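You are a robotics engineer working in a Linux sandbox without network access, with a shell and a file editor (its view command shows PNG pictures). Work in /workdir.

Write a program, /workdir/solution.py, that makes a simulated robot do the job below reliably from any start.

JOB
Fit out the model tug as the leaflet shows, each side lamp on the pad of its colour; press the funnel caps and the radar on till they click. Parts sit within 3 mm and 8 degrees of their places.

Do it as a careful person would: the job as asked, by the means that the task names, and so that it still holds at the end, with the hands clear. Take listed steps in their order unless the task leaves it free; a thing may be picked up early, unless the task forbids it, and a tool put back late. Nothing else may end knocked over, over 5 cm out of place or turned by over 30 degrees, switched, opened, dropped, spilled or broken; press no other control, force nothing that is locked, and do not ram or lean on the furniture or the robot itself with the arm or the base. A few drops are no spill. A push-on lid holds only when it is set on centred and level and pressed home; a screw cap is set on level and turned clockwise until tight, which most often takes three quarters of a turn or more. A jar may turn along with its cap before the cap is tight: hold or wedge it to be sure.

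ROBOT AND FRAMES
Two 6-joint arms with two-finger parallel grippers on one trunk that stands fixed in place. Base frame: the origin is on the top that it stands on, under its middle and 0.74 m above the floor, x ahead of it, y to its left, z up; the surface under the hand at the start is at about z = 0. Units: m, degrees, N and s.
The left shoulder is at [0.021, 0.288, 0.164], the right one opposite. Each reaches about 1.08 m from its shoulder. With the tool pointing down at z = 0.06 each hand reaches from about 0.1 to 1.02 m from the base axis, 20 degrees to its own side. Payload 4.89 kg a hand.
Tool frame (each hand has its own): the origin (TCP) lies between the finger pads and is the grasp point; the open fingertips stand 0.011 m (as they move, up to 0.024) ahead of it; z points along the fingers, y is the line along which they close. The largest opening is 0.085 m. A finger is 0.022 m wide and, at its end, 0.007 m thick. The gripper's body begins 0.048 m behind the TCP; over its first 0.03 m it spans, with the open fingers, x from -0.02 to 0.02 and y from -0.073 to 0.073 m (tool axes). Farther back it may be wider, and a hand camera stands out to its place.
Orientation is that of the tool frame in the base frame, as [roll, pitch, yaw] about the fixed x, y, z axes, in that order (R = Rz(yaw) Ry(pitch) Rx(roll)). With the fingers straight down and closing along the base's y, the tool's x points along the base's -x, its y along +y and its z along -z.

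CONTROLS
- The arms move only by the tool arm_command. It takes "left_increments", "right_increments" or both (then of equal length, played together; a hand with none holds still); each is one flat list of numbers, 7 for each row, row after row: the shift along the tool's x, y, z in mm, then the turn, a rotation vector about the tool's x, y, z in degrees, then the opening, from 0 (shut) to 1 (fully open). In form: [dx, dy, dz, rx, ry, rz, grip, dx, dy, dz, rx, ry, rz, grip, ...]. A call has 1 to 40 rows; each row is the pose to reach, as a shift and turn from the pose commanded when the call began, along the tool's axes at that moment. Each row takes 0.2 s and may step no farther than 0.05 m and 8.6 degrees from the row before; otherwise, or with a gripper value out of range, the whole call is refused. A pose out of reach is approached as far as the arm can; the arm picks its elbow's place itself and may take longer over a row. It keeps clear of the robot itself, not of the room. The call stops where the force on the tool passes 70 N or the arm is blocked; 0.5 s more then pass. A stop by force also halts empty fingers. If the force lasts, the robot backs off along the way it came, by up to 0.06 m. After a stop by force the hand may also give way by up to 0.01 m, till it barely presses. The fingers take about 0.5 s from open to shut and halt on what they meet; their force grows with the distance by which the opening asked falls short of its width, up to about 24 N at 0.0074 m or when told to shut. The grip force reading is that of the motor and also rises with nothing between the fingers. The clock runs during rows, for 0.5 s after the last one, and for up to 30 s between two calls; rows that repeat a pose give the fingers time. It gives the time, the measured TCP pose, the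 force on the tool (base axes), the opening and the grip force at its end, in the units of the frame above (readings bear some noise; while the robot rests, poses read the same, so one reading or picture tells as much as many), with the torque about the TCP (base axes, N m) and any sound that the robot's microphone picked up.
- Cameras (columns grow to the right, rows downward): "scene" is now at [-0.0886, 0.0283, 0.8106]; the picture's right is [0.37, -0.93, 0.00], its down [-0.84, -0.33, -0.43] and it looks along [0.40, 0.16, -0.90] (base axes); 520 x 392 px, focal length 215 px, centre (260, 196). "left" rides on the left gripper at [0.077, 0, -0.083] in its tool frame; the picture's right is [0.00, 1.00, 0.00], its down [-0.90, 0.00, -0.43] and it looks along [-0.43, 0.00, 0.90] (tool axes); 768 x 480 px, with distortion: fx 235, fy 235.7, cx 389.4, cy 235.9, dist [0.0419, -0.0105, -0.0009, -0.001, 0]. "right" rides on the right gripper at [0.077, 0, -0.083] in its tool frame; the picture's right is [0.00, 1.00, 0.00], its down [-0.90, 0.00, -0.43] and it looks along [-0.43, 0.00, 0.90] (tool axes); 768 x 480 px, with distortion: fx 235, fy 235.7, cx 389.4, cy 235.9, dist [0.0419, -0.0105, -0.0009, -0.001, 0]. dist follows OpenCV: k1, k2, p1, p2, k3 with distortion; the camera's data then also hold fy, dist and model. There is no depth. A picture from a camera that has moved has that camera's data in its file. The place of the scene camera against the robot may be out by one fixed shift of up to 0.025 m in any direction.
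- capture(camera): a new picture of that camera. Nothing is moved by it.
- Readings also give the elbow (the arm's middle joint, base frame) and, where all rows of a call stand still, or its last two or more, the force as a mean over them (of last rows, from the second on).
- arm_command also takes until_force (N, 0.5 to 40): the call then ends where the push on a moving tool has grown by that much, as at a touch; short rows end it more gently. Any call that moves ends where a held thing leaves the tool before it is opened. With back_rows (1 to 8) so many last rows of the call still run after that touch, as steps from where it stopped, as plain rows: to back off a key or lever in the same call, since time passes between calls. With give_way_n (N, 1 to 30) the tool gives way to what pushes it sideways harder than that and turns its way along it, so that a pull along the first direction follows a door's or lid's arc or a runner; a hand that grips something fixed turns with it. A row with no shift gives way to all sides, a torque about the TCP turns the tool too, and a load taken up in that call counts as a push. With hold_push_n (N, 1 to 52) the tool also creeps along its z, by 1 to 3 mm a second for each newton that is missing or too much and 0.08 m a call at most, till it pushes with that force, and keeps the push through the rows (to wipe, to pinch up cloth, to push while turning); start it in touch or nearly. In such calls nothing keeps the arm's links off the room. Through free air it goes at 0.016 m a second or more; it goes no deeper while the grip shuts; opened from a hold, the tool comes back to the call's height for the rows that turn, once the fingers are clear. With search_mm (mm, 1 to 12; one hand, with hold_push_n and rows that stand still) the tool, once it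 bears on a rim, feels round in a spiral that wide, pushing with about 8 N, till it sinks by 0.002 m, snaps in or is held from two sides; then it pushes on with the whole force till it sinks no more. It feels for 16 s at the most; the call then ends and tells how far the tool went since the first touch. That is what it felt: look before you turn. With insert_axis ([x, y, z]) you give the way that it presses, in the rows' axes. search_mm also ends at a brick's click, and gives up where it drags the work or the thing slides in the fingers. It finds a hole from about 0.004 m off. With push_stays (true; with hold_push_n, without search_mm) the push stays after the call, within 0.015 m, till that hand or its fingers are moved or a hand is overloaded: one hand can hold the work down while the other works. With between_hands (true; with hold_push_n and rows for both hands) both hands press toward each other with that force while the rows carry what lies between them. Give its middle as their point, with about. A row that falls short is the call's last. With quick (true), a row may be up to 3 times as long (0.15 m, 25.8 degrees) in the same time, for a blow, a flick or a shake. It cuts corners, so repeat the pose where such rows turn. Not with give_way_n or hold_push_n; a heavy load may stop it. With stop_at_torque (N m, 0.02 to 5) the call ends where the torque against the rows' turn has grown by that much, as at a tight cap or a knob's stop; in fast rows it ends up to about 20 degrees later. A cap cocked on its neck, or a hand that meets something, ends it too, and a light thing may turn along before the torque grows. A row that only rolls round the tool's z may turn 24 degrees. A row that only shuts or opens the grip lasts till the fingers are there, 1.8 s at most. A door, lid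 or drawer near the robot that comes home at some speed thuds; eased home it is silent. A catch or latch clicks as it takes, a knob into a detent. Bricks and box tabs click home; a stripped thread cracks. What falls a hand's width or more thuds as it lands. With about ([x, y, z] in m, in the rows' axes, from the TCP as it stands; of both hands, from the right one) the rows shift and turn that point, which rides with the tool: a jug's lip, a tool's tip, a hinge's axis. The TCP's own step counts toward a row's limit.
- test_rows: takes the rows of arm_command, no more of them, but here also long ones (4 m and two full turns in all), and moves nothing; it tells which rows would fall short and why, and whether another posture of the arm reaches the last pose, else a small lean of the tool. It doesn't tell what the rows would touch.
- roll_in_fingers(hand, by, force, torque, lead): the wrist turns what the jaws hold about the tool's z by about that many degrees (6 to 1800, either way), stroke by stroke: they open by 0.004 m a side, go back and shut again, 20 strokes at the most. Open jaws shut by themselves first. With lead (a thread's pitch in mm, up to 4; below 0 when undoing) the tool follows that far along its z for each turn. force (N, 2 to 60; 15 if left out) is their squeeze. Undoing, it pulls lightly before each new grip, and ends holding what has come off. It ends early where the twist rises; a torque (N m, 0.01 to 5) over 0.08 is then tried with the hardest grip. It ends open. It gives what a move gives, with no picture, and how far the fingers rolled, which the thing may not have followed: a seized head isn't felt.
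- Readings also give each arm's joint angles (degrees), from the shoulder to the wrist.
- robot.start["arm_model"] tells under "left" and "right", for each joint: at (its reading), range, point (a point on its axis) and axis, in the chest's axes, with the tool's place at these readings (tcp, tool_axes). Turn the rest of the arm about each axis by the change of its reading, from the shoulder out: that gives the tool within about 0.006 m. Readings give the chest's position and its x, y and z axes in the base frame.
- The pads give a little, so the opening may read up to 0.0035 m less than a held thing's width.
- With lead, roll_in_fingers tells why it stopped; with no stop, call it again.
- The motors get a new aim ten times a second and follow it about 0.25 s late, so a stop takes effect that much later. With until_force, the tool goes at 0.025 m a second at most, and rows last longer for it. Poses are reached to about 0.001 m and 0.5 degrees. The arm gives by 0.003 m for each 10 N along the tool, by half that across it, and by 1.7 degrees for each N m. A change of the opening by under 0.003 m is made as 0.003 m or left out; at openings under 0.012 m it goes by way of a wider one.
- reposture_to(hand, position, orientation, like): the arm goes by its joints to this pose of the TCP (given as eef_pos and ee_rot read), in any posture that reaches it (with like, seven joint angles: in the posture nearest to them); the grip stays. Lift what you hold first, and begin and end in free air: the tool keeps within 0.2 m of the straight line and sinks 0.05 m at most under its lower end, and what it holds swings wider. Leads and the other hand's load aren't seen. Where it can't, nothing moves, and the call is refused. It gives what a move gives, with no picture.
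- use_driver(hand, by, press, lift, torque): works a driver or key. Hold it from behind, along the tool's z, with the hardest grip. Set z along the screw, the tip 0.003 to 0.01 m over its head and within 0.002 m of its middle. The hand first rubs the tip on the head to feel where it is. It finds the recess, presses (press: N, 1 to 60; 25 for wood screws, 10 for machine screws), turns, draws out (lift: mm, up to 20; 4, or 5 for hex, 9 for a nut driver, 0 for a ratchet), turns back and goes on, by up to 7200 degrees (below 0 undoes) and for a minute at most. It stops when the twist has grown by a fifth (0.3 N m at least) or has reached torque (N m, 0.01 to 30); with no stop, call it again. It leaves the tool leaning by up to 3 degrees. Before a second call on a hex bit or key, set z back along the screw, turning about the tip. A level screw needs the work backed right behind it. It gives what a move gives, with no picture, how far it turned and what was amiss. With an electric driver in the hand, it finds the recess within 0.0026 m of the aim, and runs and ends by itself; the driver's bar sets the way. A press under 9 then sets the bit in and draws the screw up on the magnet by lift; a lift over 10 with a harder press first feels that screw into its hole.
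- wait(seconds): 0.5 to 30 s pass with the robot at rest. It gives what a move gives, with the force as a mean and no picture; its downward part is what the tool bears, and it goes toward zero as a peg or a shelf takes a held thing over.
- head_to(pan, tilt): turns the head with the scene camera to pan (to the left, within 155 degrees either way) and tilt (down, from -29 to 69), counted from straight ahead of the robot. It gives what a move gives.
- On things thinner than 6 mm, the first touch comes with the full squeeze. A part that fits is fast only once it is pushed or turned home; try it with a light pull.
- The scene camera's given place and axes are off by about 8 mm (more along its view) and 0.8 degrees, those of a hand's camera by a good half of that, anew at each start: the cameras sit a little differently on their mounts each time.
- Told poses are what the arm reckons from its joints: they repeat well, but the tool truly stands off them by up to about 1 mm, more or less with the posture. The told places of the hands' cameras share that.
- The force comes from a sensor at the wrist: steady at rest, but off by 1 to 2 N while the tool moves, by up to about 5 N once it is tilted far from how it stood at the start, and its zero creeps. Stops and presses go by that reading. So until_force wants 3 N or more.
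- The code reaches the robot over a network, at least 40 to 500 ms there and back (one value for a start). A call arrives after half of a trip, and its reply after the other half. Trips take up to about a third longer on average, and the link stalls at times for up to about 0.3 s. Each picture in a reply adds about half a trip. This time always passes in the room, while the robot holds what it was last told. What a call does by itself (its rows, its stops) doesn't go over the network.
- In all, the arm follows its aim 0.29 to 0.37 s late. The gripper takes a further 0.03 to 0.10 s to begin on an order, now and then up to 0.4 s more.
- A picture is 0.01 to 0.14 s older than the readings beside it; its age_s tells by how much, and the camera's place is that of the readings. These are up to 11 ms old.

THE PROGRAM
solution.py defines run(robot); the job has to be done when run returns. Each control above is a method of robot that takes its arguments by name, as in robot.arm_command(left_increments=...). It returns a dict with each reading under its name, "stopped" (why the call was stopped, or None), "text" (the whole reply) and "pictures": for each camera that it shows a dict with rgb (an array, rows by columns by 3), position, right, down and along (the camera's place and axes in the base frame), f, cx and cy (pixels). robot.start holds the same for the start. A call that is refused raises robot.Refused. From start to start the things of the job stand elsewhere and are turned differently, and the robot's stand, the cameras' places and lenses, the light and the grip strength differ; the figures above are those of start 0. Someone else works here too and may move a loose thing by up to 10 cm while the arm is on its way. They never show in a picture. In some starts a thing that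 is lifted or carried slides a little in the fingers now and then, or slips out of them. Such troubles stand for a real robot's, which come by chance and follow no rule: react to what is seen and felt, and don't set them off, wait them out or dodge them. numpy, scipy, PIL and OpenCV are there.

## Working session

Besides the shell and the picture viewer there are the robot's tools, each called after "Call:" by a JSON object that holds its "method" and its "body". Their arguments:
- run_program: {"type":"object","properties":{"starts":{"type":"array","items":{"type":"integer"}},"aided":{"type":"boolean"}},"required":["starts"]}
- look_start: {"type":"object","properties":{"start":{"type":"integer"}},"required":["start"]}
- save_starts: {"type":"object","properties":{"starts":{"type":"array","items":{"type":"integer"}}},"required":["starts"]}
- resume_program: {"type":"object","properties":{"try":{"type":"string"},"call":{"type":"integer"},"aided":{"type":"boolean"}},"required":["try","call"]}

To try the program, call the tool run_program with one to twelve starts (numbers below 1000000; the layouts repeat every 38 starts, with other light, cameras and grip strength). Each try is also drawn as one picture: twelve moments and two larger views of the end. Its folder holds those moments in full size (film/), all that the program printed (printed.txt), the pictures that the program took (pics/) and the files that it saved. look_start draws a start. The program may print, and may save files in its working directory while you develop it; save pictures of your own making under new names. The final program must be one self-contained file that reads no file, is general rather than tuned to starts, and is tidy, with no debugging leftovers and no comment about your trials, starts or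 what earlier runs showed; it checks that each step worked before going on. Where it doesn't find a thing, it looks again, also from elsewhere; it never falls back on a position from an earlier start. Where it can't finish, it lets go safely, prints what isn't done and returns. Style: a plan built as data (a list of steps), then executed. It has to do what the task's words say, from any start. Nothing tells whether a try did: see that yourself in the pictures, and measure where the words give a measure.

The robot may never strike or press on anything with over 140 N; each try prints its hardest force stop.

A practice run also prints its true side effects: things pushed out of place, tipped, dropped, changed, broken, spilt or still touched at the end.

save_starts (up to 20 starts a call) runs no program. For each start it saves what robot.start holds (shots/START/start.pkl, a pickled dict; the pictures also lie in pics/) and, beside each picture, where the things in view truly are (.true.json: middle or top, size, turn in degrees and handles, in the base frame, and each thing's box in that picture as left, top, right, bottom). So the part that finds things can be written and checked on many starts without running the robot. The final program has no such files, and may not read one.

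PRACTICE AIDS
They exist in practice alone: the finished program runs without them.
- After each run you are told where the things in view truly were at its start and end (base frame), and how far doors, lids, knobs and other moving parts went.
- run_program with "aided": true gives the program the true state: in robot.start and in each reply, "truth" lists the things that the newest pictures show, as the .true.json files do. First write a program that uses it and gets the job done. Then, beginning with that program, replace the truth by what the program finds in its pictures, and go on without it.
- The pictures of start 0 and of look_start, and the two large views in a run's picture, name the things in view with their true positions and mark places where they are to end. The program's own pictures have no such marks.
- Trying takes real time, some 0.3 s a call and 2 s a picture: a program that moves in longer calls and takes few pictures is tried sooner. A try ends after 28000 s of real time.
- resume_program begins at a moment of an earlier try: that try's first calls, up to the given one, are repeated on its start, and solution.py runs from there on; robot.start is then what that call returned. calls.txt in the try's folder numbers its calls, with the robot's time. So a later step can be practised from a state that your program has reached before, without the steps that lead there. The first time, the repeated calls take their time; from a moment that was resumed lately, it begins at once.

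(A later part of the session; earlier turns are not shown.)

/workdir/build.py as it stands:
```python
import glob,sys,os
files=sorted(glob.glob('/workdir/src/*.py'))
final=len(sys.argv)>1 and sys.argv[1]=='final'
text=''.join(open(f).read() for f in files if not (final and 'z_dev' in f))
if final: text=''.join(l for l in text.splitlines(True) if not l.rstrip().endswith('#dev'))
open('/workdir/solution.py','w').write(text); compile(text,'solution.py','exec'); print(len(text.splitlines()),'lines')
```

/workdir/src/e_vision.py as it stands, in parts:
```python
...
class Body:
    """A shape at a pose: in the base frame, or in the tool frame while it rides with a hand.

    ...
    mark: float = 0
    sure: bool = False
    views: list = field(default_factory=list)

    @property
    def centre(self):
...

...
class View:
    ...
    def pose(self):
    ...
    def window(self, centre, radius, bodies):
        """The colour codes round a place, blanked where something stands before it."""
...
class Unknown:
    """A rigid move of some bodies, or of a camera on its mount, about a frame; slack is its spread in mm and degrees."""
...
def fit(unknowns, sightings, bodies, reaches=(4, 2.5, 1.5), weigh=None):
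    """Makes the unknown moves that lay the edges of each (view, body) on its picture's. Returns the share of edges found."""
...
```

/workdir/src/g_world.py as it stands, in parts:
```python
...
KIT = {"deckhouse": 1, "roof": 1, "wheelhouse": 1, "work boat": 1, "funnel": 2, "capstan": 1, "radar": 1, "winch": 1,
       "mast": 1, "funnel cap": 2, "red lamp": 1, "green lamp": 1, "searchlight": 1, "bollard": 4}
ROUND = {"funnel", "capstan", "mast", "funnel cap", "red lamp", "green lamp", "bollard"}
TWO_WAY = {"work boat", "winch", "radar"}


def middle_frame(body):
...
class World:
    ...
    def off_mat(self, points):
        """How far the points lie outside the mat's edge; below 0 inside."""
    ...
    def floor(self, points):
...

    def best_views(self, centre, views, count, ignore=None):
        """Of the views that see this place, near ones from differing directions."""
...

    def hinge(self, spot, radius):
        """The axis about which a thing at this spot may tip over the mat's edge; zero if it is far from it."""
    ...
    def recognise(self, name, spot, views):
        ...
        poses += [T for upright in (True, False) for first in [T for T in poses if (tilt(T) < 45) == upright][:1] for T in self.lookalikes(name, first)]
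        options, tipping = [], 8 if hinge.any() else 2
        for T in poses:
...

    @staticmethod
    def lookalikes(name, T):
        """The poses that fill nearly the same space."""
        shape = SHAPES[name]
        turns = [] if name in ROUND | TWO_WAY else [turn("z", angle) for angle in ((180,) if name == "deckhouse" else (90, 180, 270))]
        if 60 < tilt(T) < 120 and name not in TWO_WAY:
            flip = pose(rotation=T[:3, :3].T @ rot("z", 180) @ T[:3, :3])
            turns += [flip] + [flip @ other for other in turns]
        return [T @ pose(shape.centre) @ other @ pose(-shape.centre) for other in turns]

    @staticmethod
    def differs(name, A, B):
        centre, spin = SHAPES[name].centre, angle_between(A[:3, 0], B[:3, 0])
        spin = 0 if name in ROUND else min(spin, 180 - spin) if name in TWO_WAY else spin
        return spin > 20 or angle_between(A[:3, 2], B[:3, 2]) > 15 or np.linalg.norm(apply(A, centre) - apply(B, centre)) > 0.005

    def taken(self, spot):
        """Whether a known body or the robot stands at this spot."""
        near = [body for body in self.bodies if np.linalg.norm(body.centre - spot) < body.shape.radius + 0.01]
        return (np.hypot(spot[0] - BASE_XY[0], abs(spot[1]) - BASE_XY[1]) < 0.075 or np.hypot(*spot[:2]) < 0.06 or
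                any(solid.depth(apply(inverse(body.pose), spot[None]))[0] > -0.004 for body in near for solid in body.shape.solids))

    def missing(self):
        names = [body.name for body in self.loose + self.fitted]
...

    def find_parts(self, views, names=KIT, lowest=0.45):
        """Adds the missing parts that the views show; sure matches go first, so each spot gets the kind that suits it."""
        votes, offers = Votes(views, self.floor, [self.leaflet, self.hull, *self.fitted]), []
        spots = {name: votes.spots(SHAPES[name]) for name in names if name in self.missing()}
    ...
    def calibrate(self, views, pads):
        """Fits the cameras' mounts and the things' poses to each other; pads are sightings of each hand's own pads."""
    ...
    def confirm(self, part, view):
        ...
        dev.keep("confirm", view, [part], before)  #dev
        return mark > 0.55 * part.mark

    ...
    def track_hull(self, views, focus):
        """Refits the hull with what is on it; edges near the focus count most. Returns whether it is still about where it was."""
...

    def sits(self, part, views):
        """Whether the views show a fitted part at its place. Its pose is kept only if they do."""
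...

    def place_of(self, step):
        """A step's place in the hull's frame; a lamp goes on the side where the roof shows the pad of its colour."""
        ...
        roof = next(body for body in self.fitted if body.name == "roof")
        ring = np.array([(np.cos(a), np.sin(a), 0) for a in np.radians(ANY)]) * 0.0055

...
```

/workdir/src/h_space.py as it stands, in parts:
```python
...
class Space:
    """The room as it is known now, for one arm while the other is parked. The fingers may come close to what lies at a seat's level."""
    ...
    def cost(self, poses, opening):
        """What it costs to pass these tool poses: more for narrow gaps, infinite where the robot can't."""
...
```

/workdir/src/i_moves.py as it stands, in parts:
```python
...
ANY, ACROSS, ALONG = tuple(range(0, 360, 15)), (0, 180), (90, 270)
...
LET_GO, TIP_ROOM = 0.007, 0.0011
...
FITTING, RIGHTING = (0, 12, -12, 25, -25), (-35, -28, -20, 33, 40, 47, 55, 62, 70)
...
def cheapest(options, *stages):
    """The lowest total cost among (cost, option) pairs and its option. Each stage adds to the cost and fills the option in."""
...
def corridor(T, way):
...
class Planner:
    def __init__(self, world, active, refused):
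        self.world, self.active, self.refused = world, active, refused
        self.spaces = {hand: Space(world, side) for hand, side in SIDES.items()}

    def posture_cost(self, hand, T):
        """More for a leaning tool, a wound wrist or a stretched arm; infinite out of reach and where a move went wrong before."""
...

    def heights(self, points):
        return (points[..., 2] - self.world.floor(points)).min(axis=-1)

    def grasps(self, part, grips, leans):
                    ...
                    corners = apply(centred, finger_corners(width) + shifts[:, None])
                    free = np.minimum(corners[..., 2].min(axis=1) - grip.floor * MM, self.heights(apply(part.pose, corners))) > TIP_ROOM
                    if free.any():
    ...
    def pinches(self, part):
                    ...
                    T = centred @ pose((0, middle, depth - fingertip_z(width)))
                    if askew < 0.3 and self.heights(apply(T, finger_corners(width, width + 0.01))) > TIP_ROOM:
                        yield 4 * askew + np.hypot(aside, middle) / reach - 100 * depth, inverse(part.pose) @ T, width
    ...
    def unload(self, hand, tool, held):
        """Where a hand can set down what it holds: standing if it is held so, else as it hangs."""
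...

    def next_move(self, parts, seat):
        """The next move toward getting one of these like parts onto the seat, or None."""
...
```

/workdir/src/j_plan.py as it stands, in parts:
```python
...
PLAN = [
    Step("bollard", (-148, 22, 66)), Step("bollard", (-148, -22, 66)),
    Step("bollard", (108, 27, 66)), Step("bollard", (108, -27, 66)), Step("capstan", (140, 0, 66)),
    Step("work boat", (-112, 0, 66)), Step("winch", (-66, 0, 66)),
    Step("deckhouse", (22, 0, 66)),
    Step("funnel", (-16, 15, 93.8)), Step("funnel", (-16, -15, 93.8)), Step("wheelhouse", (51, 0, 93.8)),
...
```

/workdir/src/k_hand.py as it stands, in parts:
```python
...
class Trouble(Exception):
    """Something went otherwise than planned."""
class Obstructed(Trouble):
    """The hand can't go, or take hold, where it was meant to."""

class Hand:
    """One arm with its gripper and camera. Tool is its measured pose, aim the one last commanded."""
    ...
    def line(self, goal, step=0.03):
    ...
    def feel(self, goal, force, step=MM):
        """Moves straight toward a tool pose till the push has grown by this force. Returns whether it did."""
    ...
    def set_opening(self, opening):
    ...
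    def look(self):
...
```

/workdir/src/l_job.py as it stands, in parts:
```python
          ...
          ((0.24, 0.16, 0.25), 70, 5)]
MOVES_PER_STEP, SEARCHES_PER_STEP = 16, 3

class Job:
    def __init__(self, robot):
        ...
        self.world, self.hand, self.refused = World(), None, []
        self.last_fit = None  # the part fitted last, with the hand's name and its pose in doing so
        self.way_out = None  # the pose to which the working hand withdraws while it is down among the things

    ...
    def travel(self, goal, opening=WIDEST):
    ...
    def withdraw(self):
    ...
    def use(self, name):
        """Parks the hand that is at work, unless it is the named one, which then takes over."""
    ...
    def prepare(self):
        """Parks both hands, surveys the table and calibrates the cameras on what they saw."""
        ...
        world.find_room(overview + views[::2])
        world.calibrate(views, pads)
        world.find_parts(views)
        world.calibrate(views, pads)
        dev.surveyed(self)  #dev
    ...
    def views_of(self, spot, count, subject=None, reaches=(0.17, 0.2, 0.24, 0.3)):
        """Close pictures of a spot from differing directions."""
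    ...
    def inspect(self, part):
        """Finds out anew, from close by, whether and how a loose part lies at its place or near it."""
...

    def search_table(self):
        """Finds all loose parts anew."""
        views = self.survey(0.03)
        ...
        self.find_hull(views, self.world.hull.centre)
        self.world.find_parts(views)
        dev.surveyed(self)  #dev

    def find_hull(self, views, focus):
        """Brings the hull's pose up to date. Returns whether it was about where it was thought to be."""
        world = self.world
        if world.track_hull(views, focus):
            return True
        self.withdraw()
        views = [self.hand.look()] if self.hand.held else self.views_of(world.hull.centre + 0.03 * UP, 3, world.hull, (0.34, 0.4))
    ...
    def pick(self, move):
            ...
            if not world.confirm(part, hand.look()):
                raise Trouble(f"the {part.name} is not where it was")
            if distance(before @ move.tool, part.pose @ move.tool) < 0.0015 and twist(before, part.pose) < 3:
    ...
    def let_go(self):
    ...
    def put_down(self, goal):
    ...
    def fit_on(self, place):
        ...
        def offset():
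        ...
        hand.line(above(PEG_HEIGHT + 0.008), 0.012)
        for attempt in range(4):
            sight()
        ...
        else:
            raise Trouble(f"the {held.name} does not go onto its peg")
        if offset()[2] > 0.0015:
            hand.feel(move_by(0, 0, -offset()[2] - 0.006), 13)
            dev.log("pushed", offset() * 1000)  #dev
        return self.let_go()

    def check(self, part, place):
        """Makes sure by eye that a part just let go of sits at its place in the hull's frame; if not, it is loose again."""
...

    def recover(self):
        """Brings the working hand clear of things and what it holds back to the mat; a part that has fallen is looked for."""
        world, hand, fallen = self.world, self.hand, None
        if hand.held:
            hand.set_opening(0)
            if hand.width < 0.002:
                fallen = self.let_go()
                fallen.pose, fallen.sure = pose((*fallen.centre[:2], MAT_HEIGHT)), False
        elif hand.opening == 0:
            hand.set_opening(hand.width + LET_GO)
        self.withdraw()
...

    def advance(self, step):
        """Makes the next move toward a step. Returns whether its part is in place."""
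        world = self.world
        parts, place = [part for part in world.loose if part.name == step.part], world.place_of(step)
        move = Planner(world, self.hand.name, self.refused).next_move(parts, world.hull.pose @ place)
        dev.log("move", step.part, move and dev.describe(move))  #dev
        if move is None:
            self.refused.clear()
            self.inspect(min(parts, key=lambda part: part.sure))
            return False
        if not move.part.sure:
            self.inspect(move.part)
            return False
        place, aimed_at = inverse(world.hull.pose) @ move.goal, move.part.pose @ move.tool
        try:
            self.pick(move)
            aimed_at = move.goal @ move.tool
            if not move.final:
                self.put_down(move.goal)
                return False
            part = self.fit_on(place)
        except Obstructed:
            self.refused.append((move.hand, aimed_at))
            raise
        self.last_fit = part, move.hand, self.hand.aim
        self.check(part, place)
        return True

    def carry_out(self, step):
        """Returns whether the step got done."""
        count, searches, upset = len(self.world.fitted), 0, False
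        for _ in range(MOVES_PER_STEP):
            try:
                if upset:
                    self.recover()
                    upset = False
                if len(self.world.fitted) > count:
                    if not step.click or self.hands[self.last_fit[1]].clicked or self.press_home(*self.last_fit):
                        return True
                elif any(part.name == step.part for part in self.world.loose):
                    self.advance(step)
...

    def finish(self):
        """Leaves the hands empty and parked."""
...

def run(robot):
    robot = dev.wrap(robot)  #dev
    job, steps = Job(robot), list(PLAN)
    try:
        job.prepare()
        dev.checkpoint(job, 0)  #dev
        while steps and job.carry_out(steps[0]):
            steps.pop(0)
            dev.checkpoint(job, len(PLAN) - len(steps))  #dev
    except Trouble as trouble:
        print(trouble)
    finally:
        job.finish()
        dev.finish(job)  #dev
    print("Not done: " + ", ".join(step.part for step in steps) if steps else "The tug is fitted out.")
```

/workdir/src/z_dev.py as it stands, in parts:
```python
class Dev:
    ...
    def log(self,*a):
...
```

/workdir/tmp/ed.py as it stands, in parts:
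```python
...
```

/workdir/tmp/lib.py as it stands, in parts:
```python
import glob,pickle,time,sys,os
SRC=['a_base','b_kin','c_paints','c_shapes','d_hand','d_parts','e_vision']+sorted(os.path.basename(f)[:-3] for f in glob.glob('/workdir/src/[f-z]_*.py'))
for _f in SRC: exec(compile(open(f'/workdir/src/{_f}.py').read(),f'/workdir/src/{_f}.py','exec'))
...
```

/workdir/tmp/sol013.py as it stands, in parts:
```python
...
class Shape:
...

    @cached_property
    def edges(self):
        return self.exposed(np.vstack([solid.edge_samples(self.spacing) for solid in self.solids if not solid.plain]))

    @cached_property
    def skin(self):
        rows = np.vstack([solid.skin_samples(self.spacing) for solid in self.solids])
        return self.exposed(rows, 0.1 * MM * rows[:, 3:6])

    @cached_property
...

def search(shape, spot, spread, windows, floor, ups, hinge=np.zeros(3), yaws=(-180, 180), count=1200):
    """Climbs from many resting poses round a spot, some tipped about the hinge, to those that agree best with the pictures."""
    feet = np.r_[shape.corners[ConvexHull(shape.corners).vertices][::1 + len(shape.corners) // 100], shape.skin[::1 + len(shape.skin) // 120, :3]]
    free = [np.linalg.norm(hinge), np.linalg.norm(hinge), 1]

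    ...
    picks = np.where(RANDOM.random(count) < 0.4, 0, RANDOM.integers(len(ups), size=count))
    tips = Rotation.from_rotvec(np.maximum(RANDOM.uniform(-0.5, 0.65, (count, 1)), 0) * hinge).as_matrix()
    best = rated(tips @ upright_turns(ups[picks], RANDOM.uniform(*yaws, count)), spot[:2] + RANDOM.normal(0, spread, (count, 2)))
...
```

View /workdir/tmp/o.png

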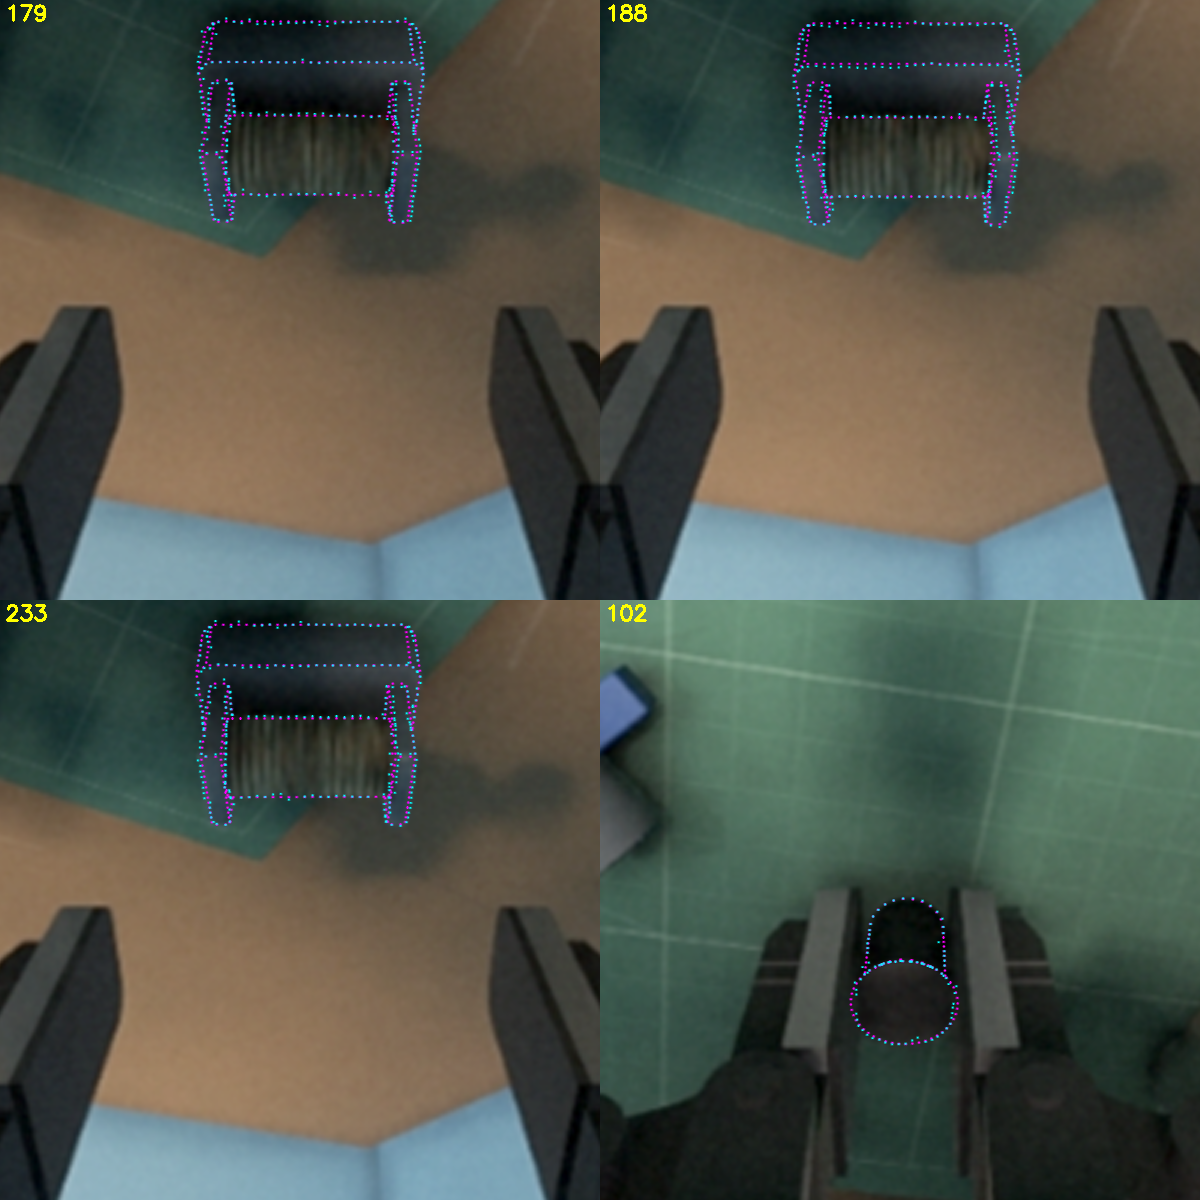

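```bash
cd /workdir; export OMP_NUM_THREADS=1; cp -r src tmp/src_017; python3 - <<'E'
exec(open('tmp/ed.py').read())
# shapes: pegs on their own
sub('c_shapes','''    @cached_property
    def cloud(self):''','''    @cached_property
    def pegs(self):
        """The same shape with only its pegs' edges."""
        shape = Shape(self.solids)
        shape.edges = self.edges[self.edges[:, 13] == PAINT_INDEX["peg"]]
        return shape

    @cached_property
    def cloud(self):''')
sub('f_search','free = [np.linalg.norm(hinge), np.linalg.norm(hinge), 1]','free = [hinge.any(), hinge.any(), 1]')
sub('f_search','''    tips = Rotation.from_rotvec(np.maximum(RANDOM.uniform(-0.5, 0.65, (count, 1)), 0) * hinge).as_matrix()''',
'''    tips = Rotation.from_rotvec(np.maximum(RANDOM.uniform(-0.5, 0.65, (count, 1)), 0) * RANDOM.choice(hinge, count)).as_matrix()''')
sub('f_search','hinge=np.zeros(3), yaws','hinge=np.zeros((1, 3)), yaws')
sub('f_search','some tipped about the hinge,','some tipped about one of the hinges,')
sub('f_search','hinge=','hinges=')
sub('f_search','hinge.any()','hinges.any()',0)
sub('f_search','choice(hinge,','choice(hinges,')
cut('g_world','''    def hinge(self''','''    @staticmethod
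    def lookalikes''','''    def hinges(self, spot, radius):
        """The axes about which a thing at this spot may be tipped: any on the tug, one at the mat's edge, else none."""
        if spot[2] > ABOARD:
            return np.array([rot("z", yaw)[0] for yaw in range(0, 360, 15)])
        steps = 0.008 * np.eye(3)
        outward = unit(self.off_mat(spot + steps) - self.off_mat(spot - steps))
        return np.cross(UP, outward)[None] * (abs(self.off_mat(spot)) < radius + 0.006)

    def peg_share(self, body, views):
        """How well the body's pegs show; they tell one end of it from the other."""
        pegs, others = replace(body, shape=body.shape.pegs), [other for other in self.bodies if other is not body]
        return fit([Unknown([], body.pose, (1,) * 6)], [(view, pegs) for view in views], others, (1.5,))

    def recognise(self, name, spot, views):
        """The part of this kind that best explains the pictures of a spot, or None."""
        shape = SHAPES[name]
        views = self.best_views(spot, views, 4)
        if not views:
            return None
        windows = [(view, view.window(spot, 1.4 * shape.radius + 0.006, self.bodies)) for view in views]
        hinges = self.hinges(spot, shape.radius)
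        found = search(shape, spot, 0.25 * shape.radius, windows, self.ground(spot[2] > ABOARD), shape.rests, hinges)
        if found[0][0] < 0.2:
            return None

        def refined(T):
            body, tipping = Body(name, shape, T), 8 if hinges.any() else 2
            unknown = Unknown([body], middle_frame(body), (2, 2, 1.5, tipping, tipping, 8))
            edges = fit([unknown], [(view, body) for view in views], self.bodies, (3, 2, 1.5))
            body.mark = edges + agreement(shape, body.pose[None, :3, :3], body.pose[None, :3, 3], windows)[0] - 0.25 * (tilt(T) > 135)
            return body

        poses = []
        for score, T in found:
            if score > found[0][0] - 0.2 and all(self.differs(name, T, other) for other in poses):
                poses.append(T)
        options = sorted(map(refined, poses), key=lambda body: -body.mark)
        firsts = [body for upright in (True, False) for body in [body for body in options if (tilt(body.pose) < 45) == upright][:1]]
        options = firsts + [refined(T) for body in firsts for T in self.lookalikes(name, body.pose)]
        return max(options, key=lambda body: body.mark + self.peg_share(body, views))

''')
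sub('g_world','''    def best_views(''','''    def ground(self, aboard):
        """The floor's height as a function; aboard, that of the tug's upper faces, pegs aside, where they are higher."""
        if not aboard:
            return self.floor
        points = np.vstack([apply(body.pose, body.shape.skin[body.shape.skin[:, 6] != PAINT_INDEX["peg"], :3]) for body in (self.hull, *self.fitted)])
        corner, heights = self.hull.centre[:2] - 0.2, np.zeros((200, 200))

        def cells(points):
            return tuple(np.moveaxis(np.clip((points[..., :2] - corner) / 0.002, 0, 199).astype(int), -1, 0))

        np.maximum.at(heights, cells(points), points[:, 2])
        heights = ndimage.grey_closing(heights, 5)
        return lambda points: np.maximum(self.floor(points), heights[cells(points)])

    def best_views(''')
sub('g_world','''TWO_WAY = {"work boat", "winch", "radar"}
''','''TWO_WAY = {"work boat", "winch", "radar"}
ABOARD = 0.06  # a thing whose middle is higher than this lies on the tug
''')
sub('g_world','names=KIT, lowest=0.45):','names=KIT, lowest=0.45, aboard=True):')
sub('g_world','Votes(views, self.floor,','Votes(views, self.ground(aboard),')
sub('g_world','return mark > 0.55 * part.mark','return mark > 0.35 * part.mark')
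cut('g_world','''    def sits(''','''    def place_of(''','''    @staticmethod
    def at(part, seat):
        """Whether the part's pose is that of the seat, as near as the job asks."""
        spin = angle_between(part.pose[:3, 0], seat[:3, 0])
        spin = 0 if part.name in ROUND else min(spin, 180 - spin) if part.name in TWO_WAY else spin
        return distance(seat, part.pose) < 0.0025 and max(spin, angle_between(part.pose[:3, 2], seat[:3, 2])) < 5

    def sits(self, part, views):
        """Whether the views show a fitted part at its place, and the right way round."""
        seat, options = part.pose, []
        for T in (seat, *self.lookalikes(part.name, seat)):
            part.pose = T
            fit([Unknown([part], pose(part.centre, T[:3, :3]), (1, 1, 1, 1.5, 1.5, 6))], [(view, part) for view in views], self.bodies)
            mark = self.mark(part, views)
            options.append((mark + self.peg_share(part, views) + 0.15 * (T is seat), mark, part.pose))
        _, mark, part.pose = max(options, key=lambda option: option[0])
        dev.log("sits", part.name, mark, part.mark, dev.change(seat, part.pose), np.array([100 * o[0] for o in options[:4] if len(options) > 1]))  #dev
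        dev.keep("sits", views[0], [part], seat)  #dev
        good, part.pose = mark > 0.35 * part.mark and self.at(part, seat), seat
        part.views = views if part.name == "roof" else []
        return good

''')
sub('g_world','''for a in np.radians(ANY)]) * 0.0055''','''for a in np.radians(ANY)]) * 0.0055 + 0.0004 * UP''')
sub('i_moves','''    def heights(self, points):
        return (points[..., 2] - self.world.floor(points)).min(axis=-1)
''','''    def heights(self, part, points):
        """How far sets of points are above the ground on which the part lies."""
        return (points[..., 2] - self.grounds[bool(part.centre[2] > ABOARD)](points)).min(axis=-1)
''')
sub('i_moves','self.heights(apply(part.pose, corners))','self.heights(part, apply(part.pose, corners))')
sub('i_moves','self.heights(apply(T, finger','self.heights(part, apply(T, finger')
sub('i_moves','''        self.spaces = {hand: Space(world, side) for hand, side in SIDES.items()}
''','''        self.spaces = {hand: Space(world, side) for hand, side in SIDES.items()}
        self.grounds = [world.ground(aboard) for aboard in (False, True)]
''')
sub('l_job','''        world.find_parts(views)
        world.calibrate''','''        world.find_parts(views, aboard=False)
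        world.calibrate''')
sub('l_job','''                raise Trouble(f"the {part.name} is not where it was")''','''                raise Obstructed(f"the {part.name} does not show where it was")''')
sub('l_job','''MOVES_PER_STEP, SEARCHES_PER_STEP = 16, 3''','''ROUNDS, MOVES_PER_STEP, MISFITS_PER_STEP = 3, 12, 2''')
sub('l_job','''        self.last_fit = None  # the part fitted last, with the hand's name and its pose in doing so
''','''        self.done = {}  # for each step that is done, its part
''')
sub('k_hand','''class Hand:''','''class Misfit(Trouble):
    """A part doesn't go onto its place."""


class Hand:''')
sub('l_job','''raise Trouble(f"the {held.name} does not go onto its peg")''','''raise Misfit(f"the {held.name} does not go onto its peg")''')
sub('l_job','for attempt in range(4):','for attempt in range(3):')
cut('l_job','''    def check(self''','''    def recover(self''','''    def check(self, part, views):
        """Makes sure by eye, with a closer look if these views leave doubt, that a fitted part sits at its place; if not, it is loose again."""
        world = self.world
        if self.find_hull(views, part.centre) and world.sits(part, views):
            return True
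        views = self.views_of(part.centre, 3, part)
        self.find_hull(views, part.centre)
        if world.sits(part, views):
            return True
        world.fitted.remove(part)
        world.loose.append(part)
        part.sure = False
        self.done = {step: other for step, other in self.done.items() if other is not part}
        print(f"The {part.name} does not sit as it should.")
        return False

    def press_home(self, part):
        """Presses on a fitted part's top with the shut fingertips till it clicks."""
        axis, top = part.pose[:3, 2], apply(part.pose, UP * part.shape.corners[:, 2].max())
        name, touching = Planner(self.world, self.hand.name, self.refused).press(part, top)
        hand = self.use(name)
        self.travel(shifted(touching, UP * 0.04), 0)
        self.way_out, hand.clicked = hand.aim, False
        for force in (32, 40, 40):
            hand.line(shifted(touching, 0.004 * axis), 0.012)
            hand.feel(shifted(touching, -0.02 * axis), force)
            dev.log("pressed", force, dev.change(touching, hand.tool), hand.clicked)  #dev
            if hand.clicked:
                break
        part.clicked = hand.clicked
        self.withdraw()

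''')
sub('l_job','''                fallen.pose, fallen.sure = pose((*fallen.centre[:2], MAT_HEIGHT)), False''','''                fallen.pose, fallen.sure = pose((*fallen.centre[:2], world.ground(True)(fallen.centre))), False''')
sub('l_job','''        if hand.held:
            self.put_down(Planner(world, hand.name, self.refused).unload(hand.name, hand.tool, hand.held))
''','''        if hand.held:
            goal = Planner(world, hand.name, self.refused).unload(hand.name, hand.tool, hand.held)
            if goal is None:
                raise Trouble(f"there is no room to set the {hand.held.name} down")
            self.put_down(goal)
''')
cut('l_job','''    def advance(self''','''    def finish(self''','''    def advance(self, step):
        """Makes the next move toward getting a step's part onto its place."""
        world = self.world
        parts, place = [part for part in world.loose if part.name == step.part], world.place_of(step)
        if not parts:
            return self.search_table()
        for part in parts:
            if part.sure and world.at(part, world.hull.pose @ place):
                world.loose.remove(part)
                return self.accept(step, part, place)
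        move = Planner(world, self.hand.name, self.refused).next_move(parts, world.hull.pose @ place)
        dev.log("move", step.part, move and dev.describe(move))  #dev
        if move is None:
            self.refused.clear()
            return self.inspect(min(parts, key=lambda part: part.sure))
        if not move.part.sure:
            return self.inspect(move.part)
        place, aimed_at = inverse(world.hull.pose) @ move.goal, move.part.pose @ move.tool
        try:
            self.pick(move)
            aimed_at = move.goal @ move.tool
            if not move.final:
                return self.put_down(move.goal)
            part = self.fit_on(place)
        except (Obstructed, Misfit):
            self.refused.append((move.hand, aimed_at))
            raise
        self.accept(step, part, place)
        self.withdraw()
        self.check(part, [self.hand.look()])

    def accept(self, step, part, place):
        part.pose, self.done[step] = self.world.hull.pose @ place, part
        self.world.fitted.append(part)

    def carry_out(self, step):
        """Returns whether the step's part is in place, and has been pressed if it has to click."""
        misfits = 0
        for _ in range(MOVES_PER_STEP):
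            try:
                self.recover()
                if step not in self.done:
                    if misfits == MISFITS_PER_STEP:
                        break
                    self.advance(step)
                    continue
                if step.click and not self.done[step].clicked:
                    self.press_home(self.done[step])
                return True
            except Trouble as trouble:
                print(f"{step.part}: {trouble}")
                dev.log("TROUBLE", trouble)  #dev
                misfits += isinstance(trouble, Misfit)
        return False

    def review(self):
        """Looks the tug over: each part that bears no other must sit at its place, and with it those below."""
        world = self.world
        self.recover()
        for part in world.fitted[::-1]:
            if not any(world.bears(part, other) for other in world.fitted):
                self.check(part, self.views_of(part.centre, 1, part))

    def undone(self):
        return [step for step in PLAN if step not in self.done or step.click and not self.done[step].clicked]

''')
cut('l_job','''def run(robot):''',None,'''def run(robot):
    robot = dev.wrap(robot)  #dev
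    job = Job(robot)
    try:
        job.prepare()
        dev.checkpoint(job, 0)  #dev
        for _ in range(ROUNDS):
            for step in job.undone():
                if not job.carry_out(step):
                    break
                dev.checkpoint(job, PLAN.index(step) + 1)  #dev
            job.review()
            if not job.undone():
                break
    except Trouble as trouble:
        print(trouble)
    finally:
        job.finish()
        dev.finish(job)  #dev
    print("Not done: " + ", ".join(step.part for step in job.undone()) if job.undone() else "The tug is fitted out.")
''')
sub('l_job','''            dev.log("pushed", offset() * 1000)  #dev
        return self.let_go()''','''            dev.log("pushed", offset() * 1000)  #dev
        part = self.let_go()
        part.clicked = hand.clicked
        return part''')
sub('l_job','''        elif hand.opening == 0:
            hand.set_opening(hand.width + LET_GO)''','''        elif hand.opening == 0 and self.way_out is not None:
            hand.set_opening(hand.width + LET_GO)''')
sub('e_vision','''    sure: bool = False
''','''    sure: bool = False
    clicked: bool = False
''')
sub('g_world','''    def sits(self''','''    @staticmethod
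    def bears(part, other):
        """Whether the other part stands on this one."""
        foot = apply(inverse(part.pose), other.pose[:3, 3] - 0.002 * UP)
        return any(solid.depth(foot[None])[0] > 0 for solid in part.shape.solids)

    def sits(self''')
sub('i_moves','''    def next_move(self''','''    def press(self, part, top):
        """The hand and the tool pose with which shut fingertips touch the top of a fitted part."""
        options = []
        for hand, yaw, lean in itertools.product(SIDES, ANY, FITTING):
            attitude = part.pose[:3, :3] @ tool_down((0, 0, 0), yaw, lean)[:3, :3]
            T = pose(top - attitude @ (0.008 * np.tanh(-10 * part.pose[:3, 2] @ attitude[:, 0]), 0, fingertip_z(0)), attitude)
            options.append((self.posture_cost(hand, T) + abs(lean) / 12 + 0.5 * (hand != self.active), (hand, T)))
        spaces = {hand: Space(self.world, side, part) for hand, side in SIDES.items()}
        return cheapest(options, lambda option: (min(9, spaces[option[0]].cost(corridor(option[1], 0.04 * UP), 0)), option))[1]

    def next_move(self''')
E
grep -n "hinge" src/*.py | cut -c1-150
```

```text
src/f_search.py:38:def search(shape, spot, spread, windows, floor, ups, hinges=np.zeros((1, 3)), yaws=(-180, 180), count=1200):
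src/f_search.py:39:    """Climbs from many resting poses round a spot, some tipped about one of the hinges, to those that agree best with the pictures
src/f_search.py:41:    free = [hinges.any(), hinges.any(), 1]
src/f_search.py:50:    tips = Rotation.from_rotvec(np.maximum(RANDOM.uniform(-0.5, 0.65, (count, 1)), 0) * RANDOM.choice(hinges, count)).as_matrix()
src/g_world.py:59:    def hinges(self, spot, radius):
src/g_world.py:79:        hinges = self.hinges(spot, shape.radius)
src/g_world.py:80:        found = search(shape, spot, 0.25 * shape.radius, windows, self.ground(spot[2] > ABOARD), shape.rests, hinges)
src/g_world.py:85:            body, tipping = Body(name, shape, T), 8 if hinges.any() else 2
```

```bash
cd /workdir; export OMP_NUM_THREADS=1; python3 - <<'E'
exec(open('tmp/ed.py').read())
sub('k_hand','''class Misfit(Trouble):
    """A part doesn't go onto its place."""''','''class Failure(Trouble):
    """All that was tried for a part has come to nothing."""''')
sub('l_job','Misfit','Failure',0)
sub('l_job','misfits','failures',0)
sub('l_job','MISFITS','FAILURES',0)
sub('l_job','''        if not parts:
            return self.search_table()
''','''        if not parts:
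            return self.search_table(step.part)
''')
sub('l_job','''    def search_table(self):
        """Finds all loose parts anew."""''','''    def search_table(self, name):
        """Finds all loose parts anew, for the sake of one of this kind."""''')
sub('l_job','''        self.world.find_parts(views)
        dev.surveyed(self)  #dev
''','''        self.world.find_parts(views)
        dev.surveyed(self)  #dev
        if not any(part.name == name for part in self.world.loose):
            raise Failure(f"no {name} is to be seen")
''')
sub('l_job','''        print(f"The {part.name} does not sit as it should.")
        return False
''','''        print(f"The {part.name} does not sit as it should.")
        self.inspect(part)
''')
sub('l_job','''world.sits(part, views):
            return True
        views''','''world.sits(part, views):
            return
        views''')
sub('l_job','''        if world.sits(part, views):
            return True
''','''        if not views or world.sits(part, views):
            return
''')
sub('l_job','''        part.sure = False
        self.done''','''        self.done''')
sub('l_job','''        if world.track_hull(views, focus):
            return True
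''','''        if views and world.track_hull(views, focus):
            return True
''')
sub('l_job','''        if self.find_hull(views, part.centre) and world.sits(part, views):''','''        if views and self.find_hull(views, part.centre) and world.sits(part, views):''')
sub('l_job','''        world.calibrate(views, pads)
        dev.surveyed(self)  #dev''','''        world.calibrate(views, pads)
        dev.surveyed(self)  #dev''')
E
cat > tmp/dbg2.py <<'E'
exec(open('tmp/rec.py').read())
R=Run('017_start53'); W=R.world(250)
views=[R.view(n) for n in (250,252,254)]
part=[b for b in W.loose if b.name=='deckhouse'][0]; W.loose.remove(part)
for k in range(4):
    f=W.recognise('deckhouse',part.centre,views); print(f.mark,heading(f.pose[:3,0]),W.peg_share(f,views))
for run in ('017_start53','017_start42','017_start44'):
  R=Run(run)
  for k in R.kept:
    if k[1]=='sits' and k[4][0][0] not in ROUND:
        W=R.world(k[0]); p=W.fitted[-1]; p.pose=k[5]; p.mark=1; dev.lines=sys.stdout; v=R.view(k[0]); print(run,W.sits(p,[v]),end=' ')
        if p.name=='roof': print(W.place_of(PLAN[15])[:3,3],W.place_of(PLAN[16])[:3,3])
  print([b.name for b in W.fitted if not any(W.bears(b,o) for o in W.fitted)])
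print(Planner(W,'left',[]).press(p,apply(p.pose,UP*.02)))
E
python3 tmp/dbg2.py
```

```text
1.1367767797538768 0.7323587166800342 0.26104609535569007
1.1386745054097531 0.729017469223728 0.25947052532528847
1.1252048488549933 0.7335633186785934 0.25149342010326525
1.1389018804433966 0.7286779688678222 0.2602338666895576
0 0s sits work boat 1.05 1 [-0.0 0.2 0.3 1.3 0.2 -0.0] []
017_start53 True 0 0s sits winch 0.80 1 [-0.2 0.3 0.2 0.7 0.1 0.4] []
017_start53 True 0 0s sits deckhouse 1.31 1 [-0.2 -0.1 -0.1 0.2 0.5 179.9] [137.8 166.3]
017_start53 False ['bollard', 'bollard', 'bollard', 'bollard', 'capstan', 'work boat', 'winch', 'deckhouse']
0 0s sits work boat 1.06 1 [-0.1 0.0 -0.2 1.1 0.1 -0.4] []
017_start42 True 0 0s sits winch 0.72 1 [-0.0 -0.2 -0.0 -0.4 0.1 -0.9] []
017_start42 True 0 0s sits deckhouse 1.38 1 [-0.1 0.1 -0.2 0.3 0.1 0.1] [186.9 123.5]
017_start42 True 0 0s sits wheelhouse 0.67 1 [0.7 -0.0 -0.9 0.0 -0.1 0.3] [105.9 56.6 53.4 46.7]
017_start42 True 0 0s sits roof 1.07 1 [0.0 0.1 0.0 1.5 -0.3 -0.6] [138.2 85.8 81.4 77.3]
017_start42 True 0 0s pads green 0.37 -0.78
0 0s pads red 0.78 -0.37
[ 0.05 -0.02  0.14] [0.05 0.02 0.14]
0 0s sits searchlight 0.75 1 [0.1 0.2 0.2 -0.2 0.1 -3.7] [90.0 59.9 60.5 53.8]
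017_start42 True 0 0s sits mast 0.05 1 [-0.8 -0.1 -0.2 -0.3 0.6 0.1] []
017_start42 False ['bollard', 'bollard', 'bollard', 'bollard', 'capstan', 'work boat', 'winch', 'funnel cap', 'funnel cap', 'searchlight', 'green lamp', 'red lamp', 'mast']
0 0s sits work boat 1.10 1 [0.0 0.2 -0.1 0.6 -0.1 -0.3] []
017_start44 True 0 0s sits winch 0.58 1 [0.2 0.2 0.8 0.0 0.7 0.5] []
017_start44 True 0 0s sits deckhouse 1.36 1 [-0.0 0.2 -0.2 0.3 -0.0 -0.0] [183.7 123.1]
017_start44 True 0 0s sits wheelhouse 0.93 1 [0.0 -0.1 0.0 -0.3 -0.3 -0.1] [143.3 60.9 95.9 49.8]
017_start44 True 0 0s sits roof 1.14 1 [0.2 0.1 0.3 0.2 -0.2 -0.0] [144.3 78.4 80.7 70.0]
017_start44 True 0 0s pads green 0.65 -0.58
0 0s pads red 0.58 -0.65
[ 0.05 -0.02  0.14] [0.05 0.02 0.14]
0 0s sits searchlight 0.77 1 [0.1 0.2 -0.0 -0.0 -0.0 -0.0] [92.0 59.7 56.6 55.0]
017_start44 True 0 0s sits mast 0.09 1 [-0.8 0.5 0.0 -0.3 0.8 0.6] []
017_start44 False ['bollard', 'bollard', 'bollard', 'bollard', 'capstan', 'work boat', 'winch', 'funnel cap', 'funnel cap', 'searchlight', 'green lamp', 'red lamp', 'mast']
('left', array([[-0.55,  0.83,  0.04,  0.18],
       [ 0.83,  0.55,  0.  ,  0.07],
       [-0.02,  0.04, -1.  ,  0.24],
       [ 0.  ,  0.  ,  0.  ,  1.  ]]))
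```

```bash
cd /workdir; python3 build.py; df -h /workdir | tail -1; du -sh runs
```

```text
1997 lines
/dev/vda        252G  3.7G   78G   5% /
1.6G	runs
```

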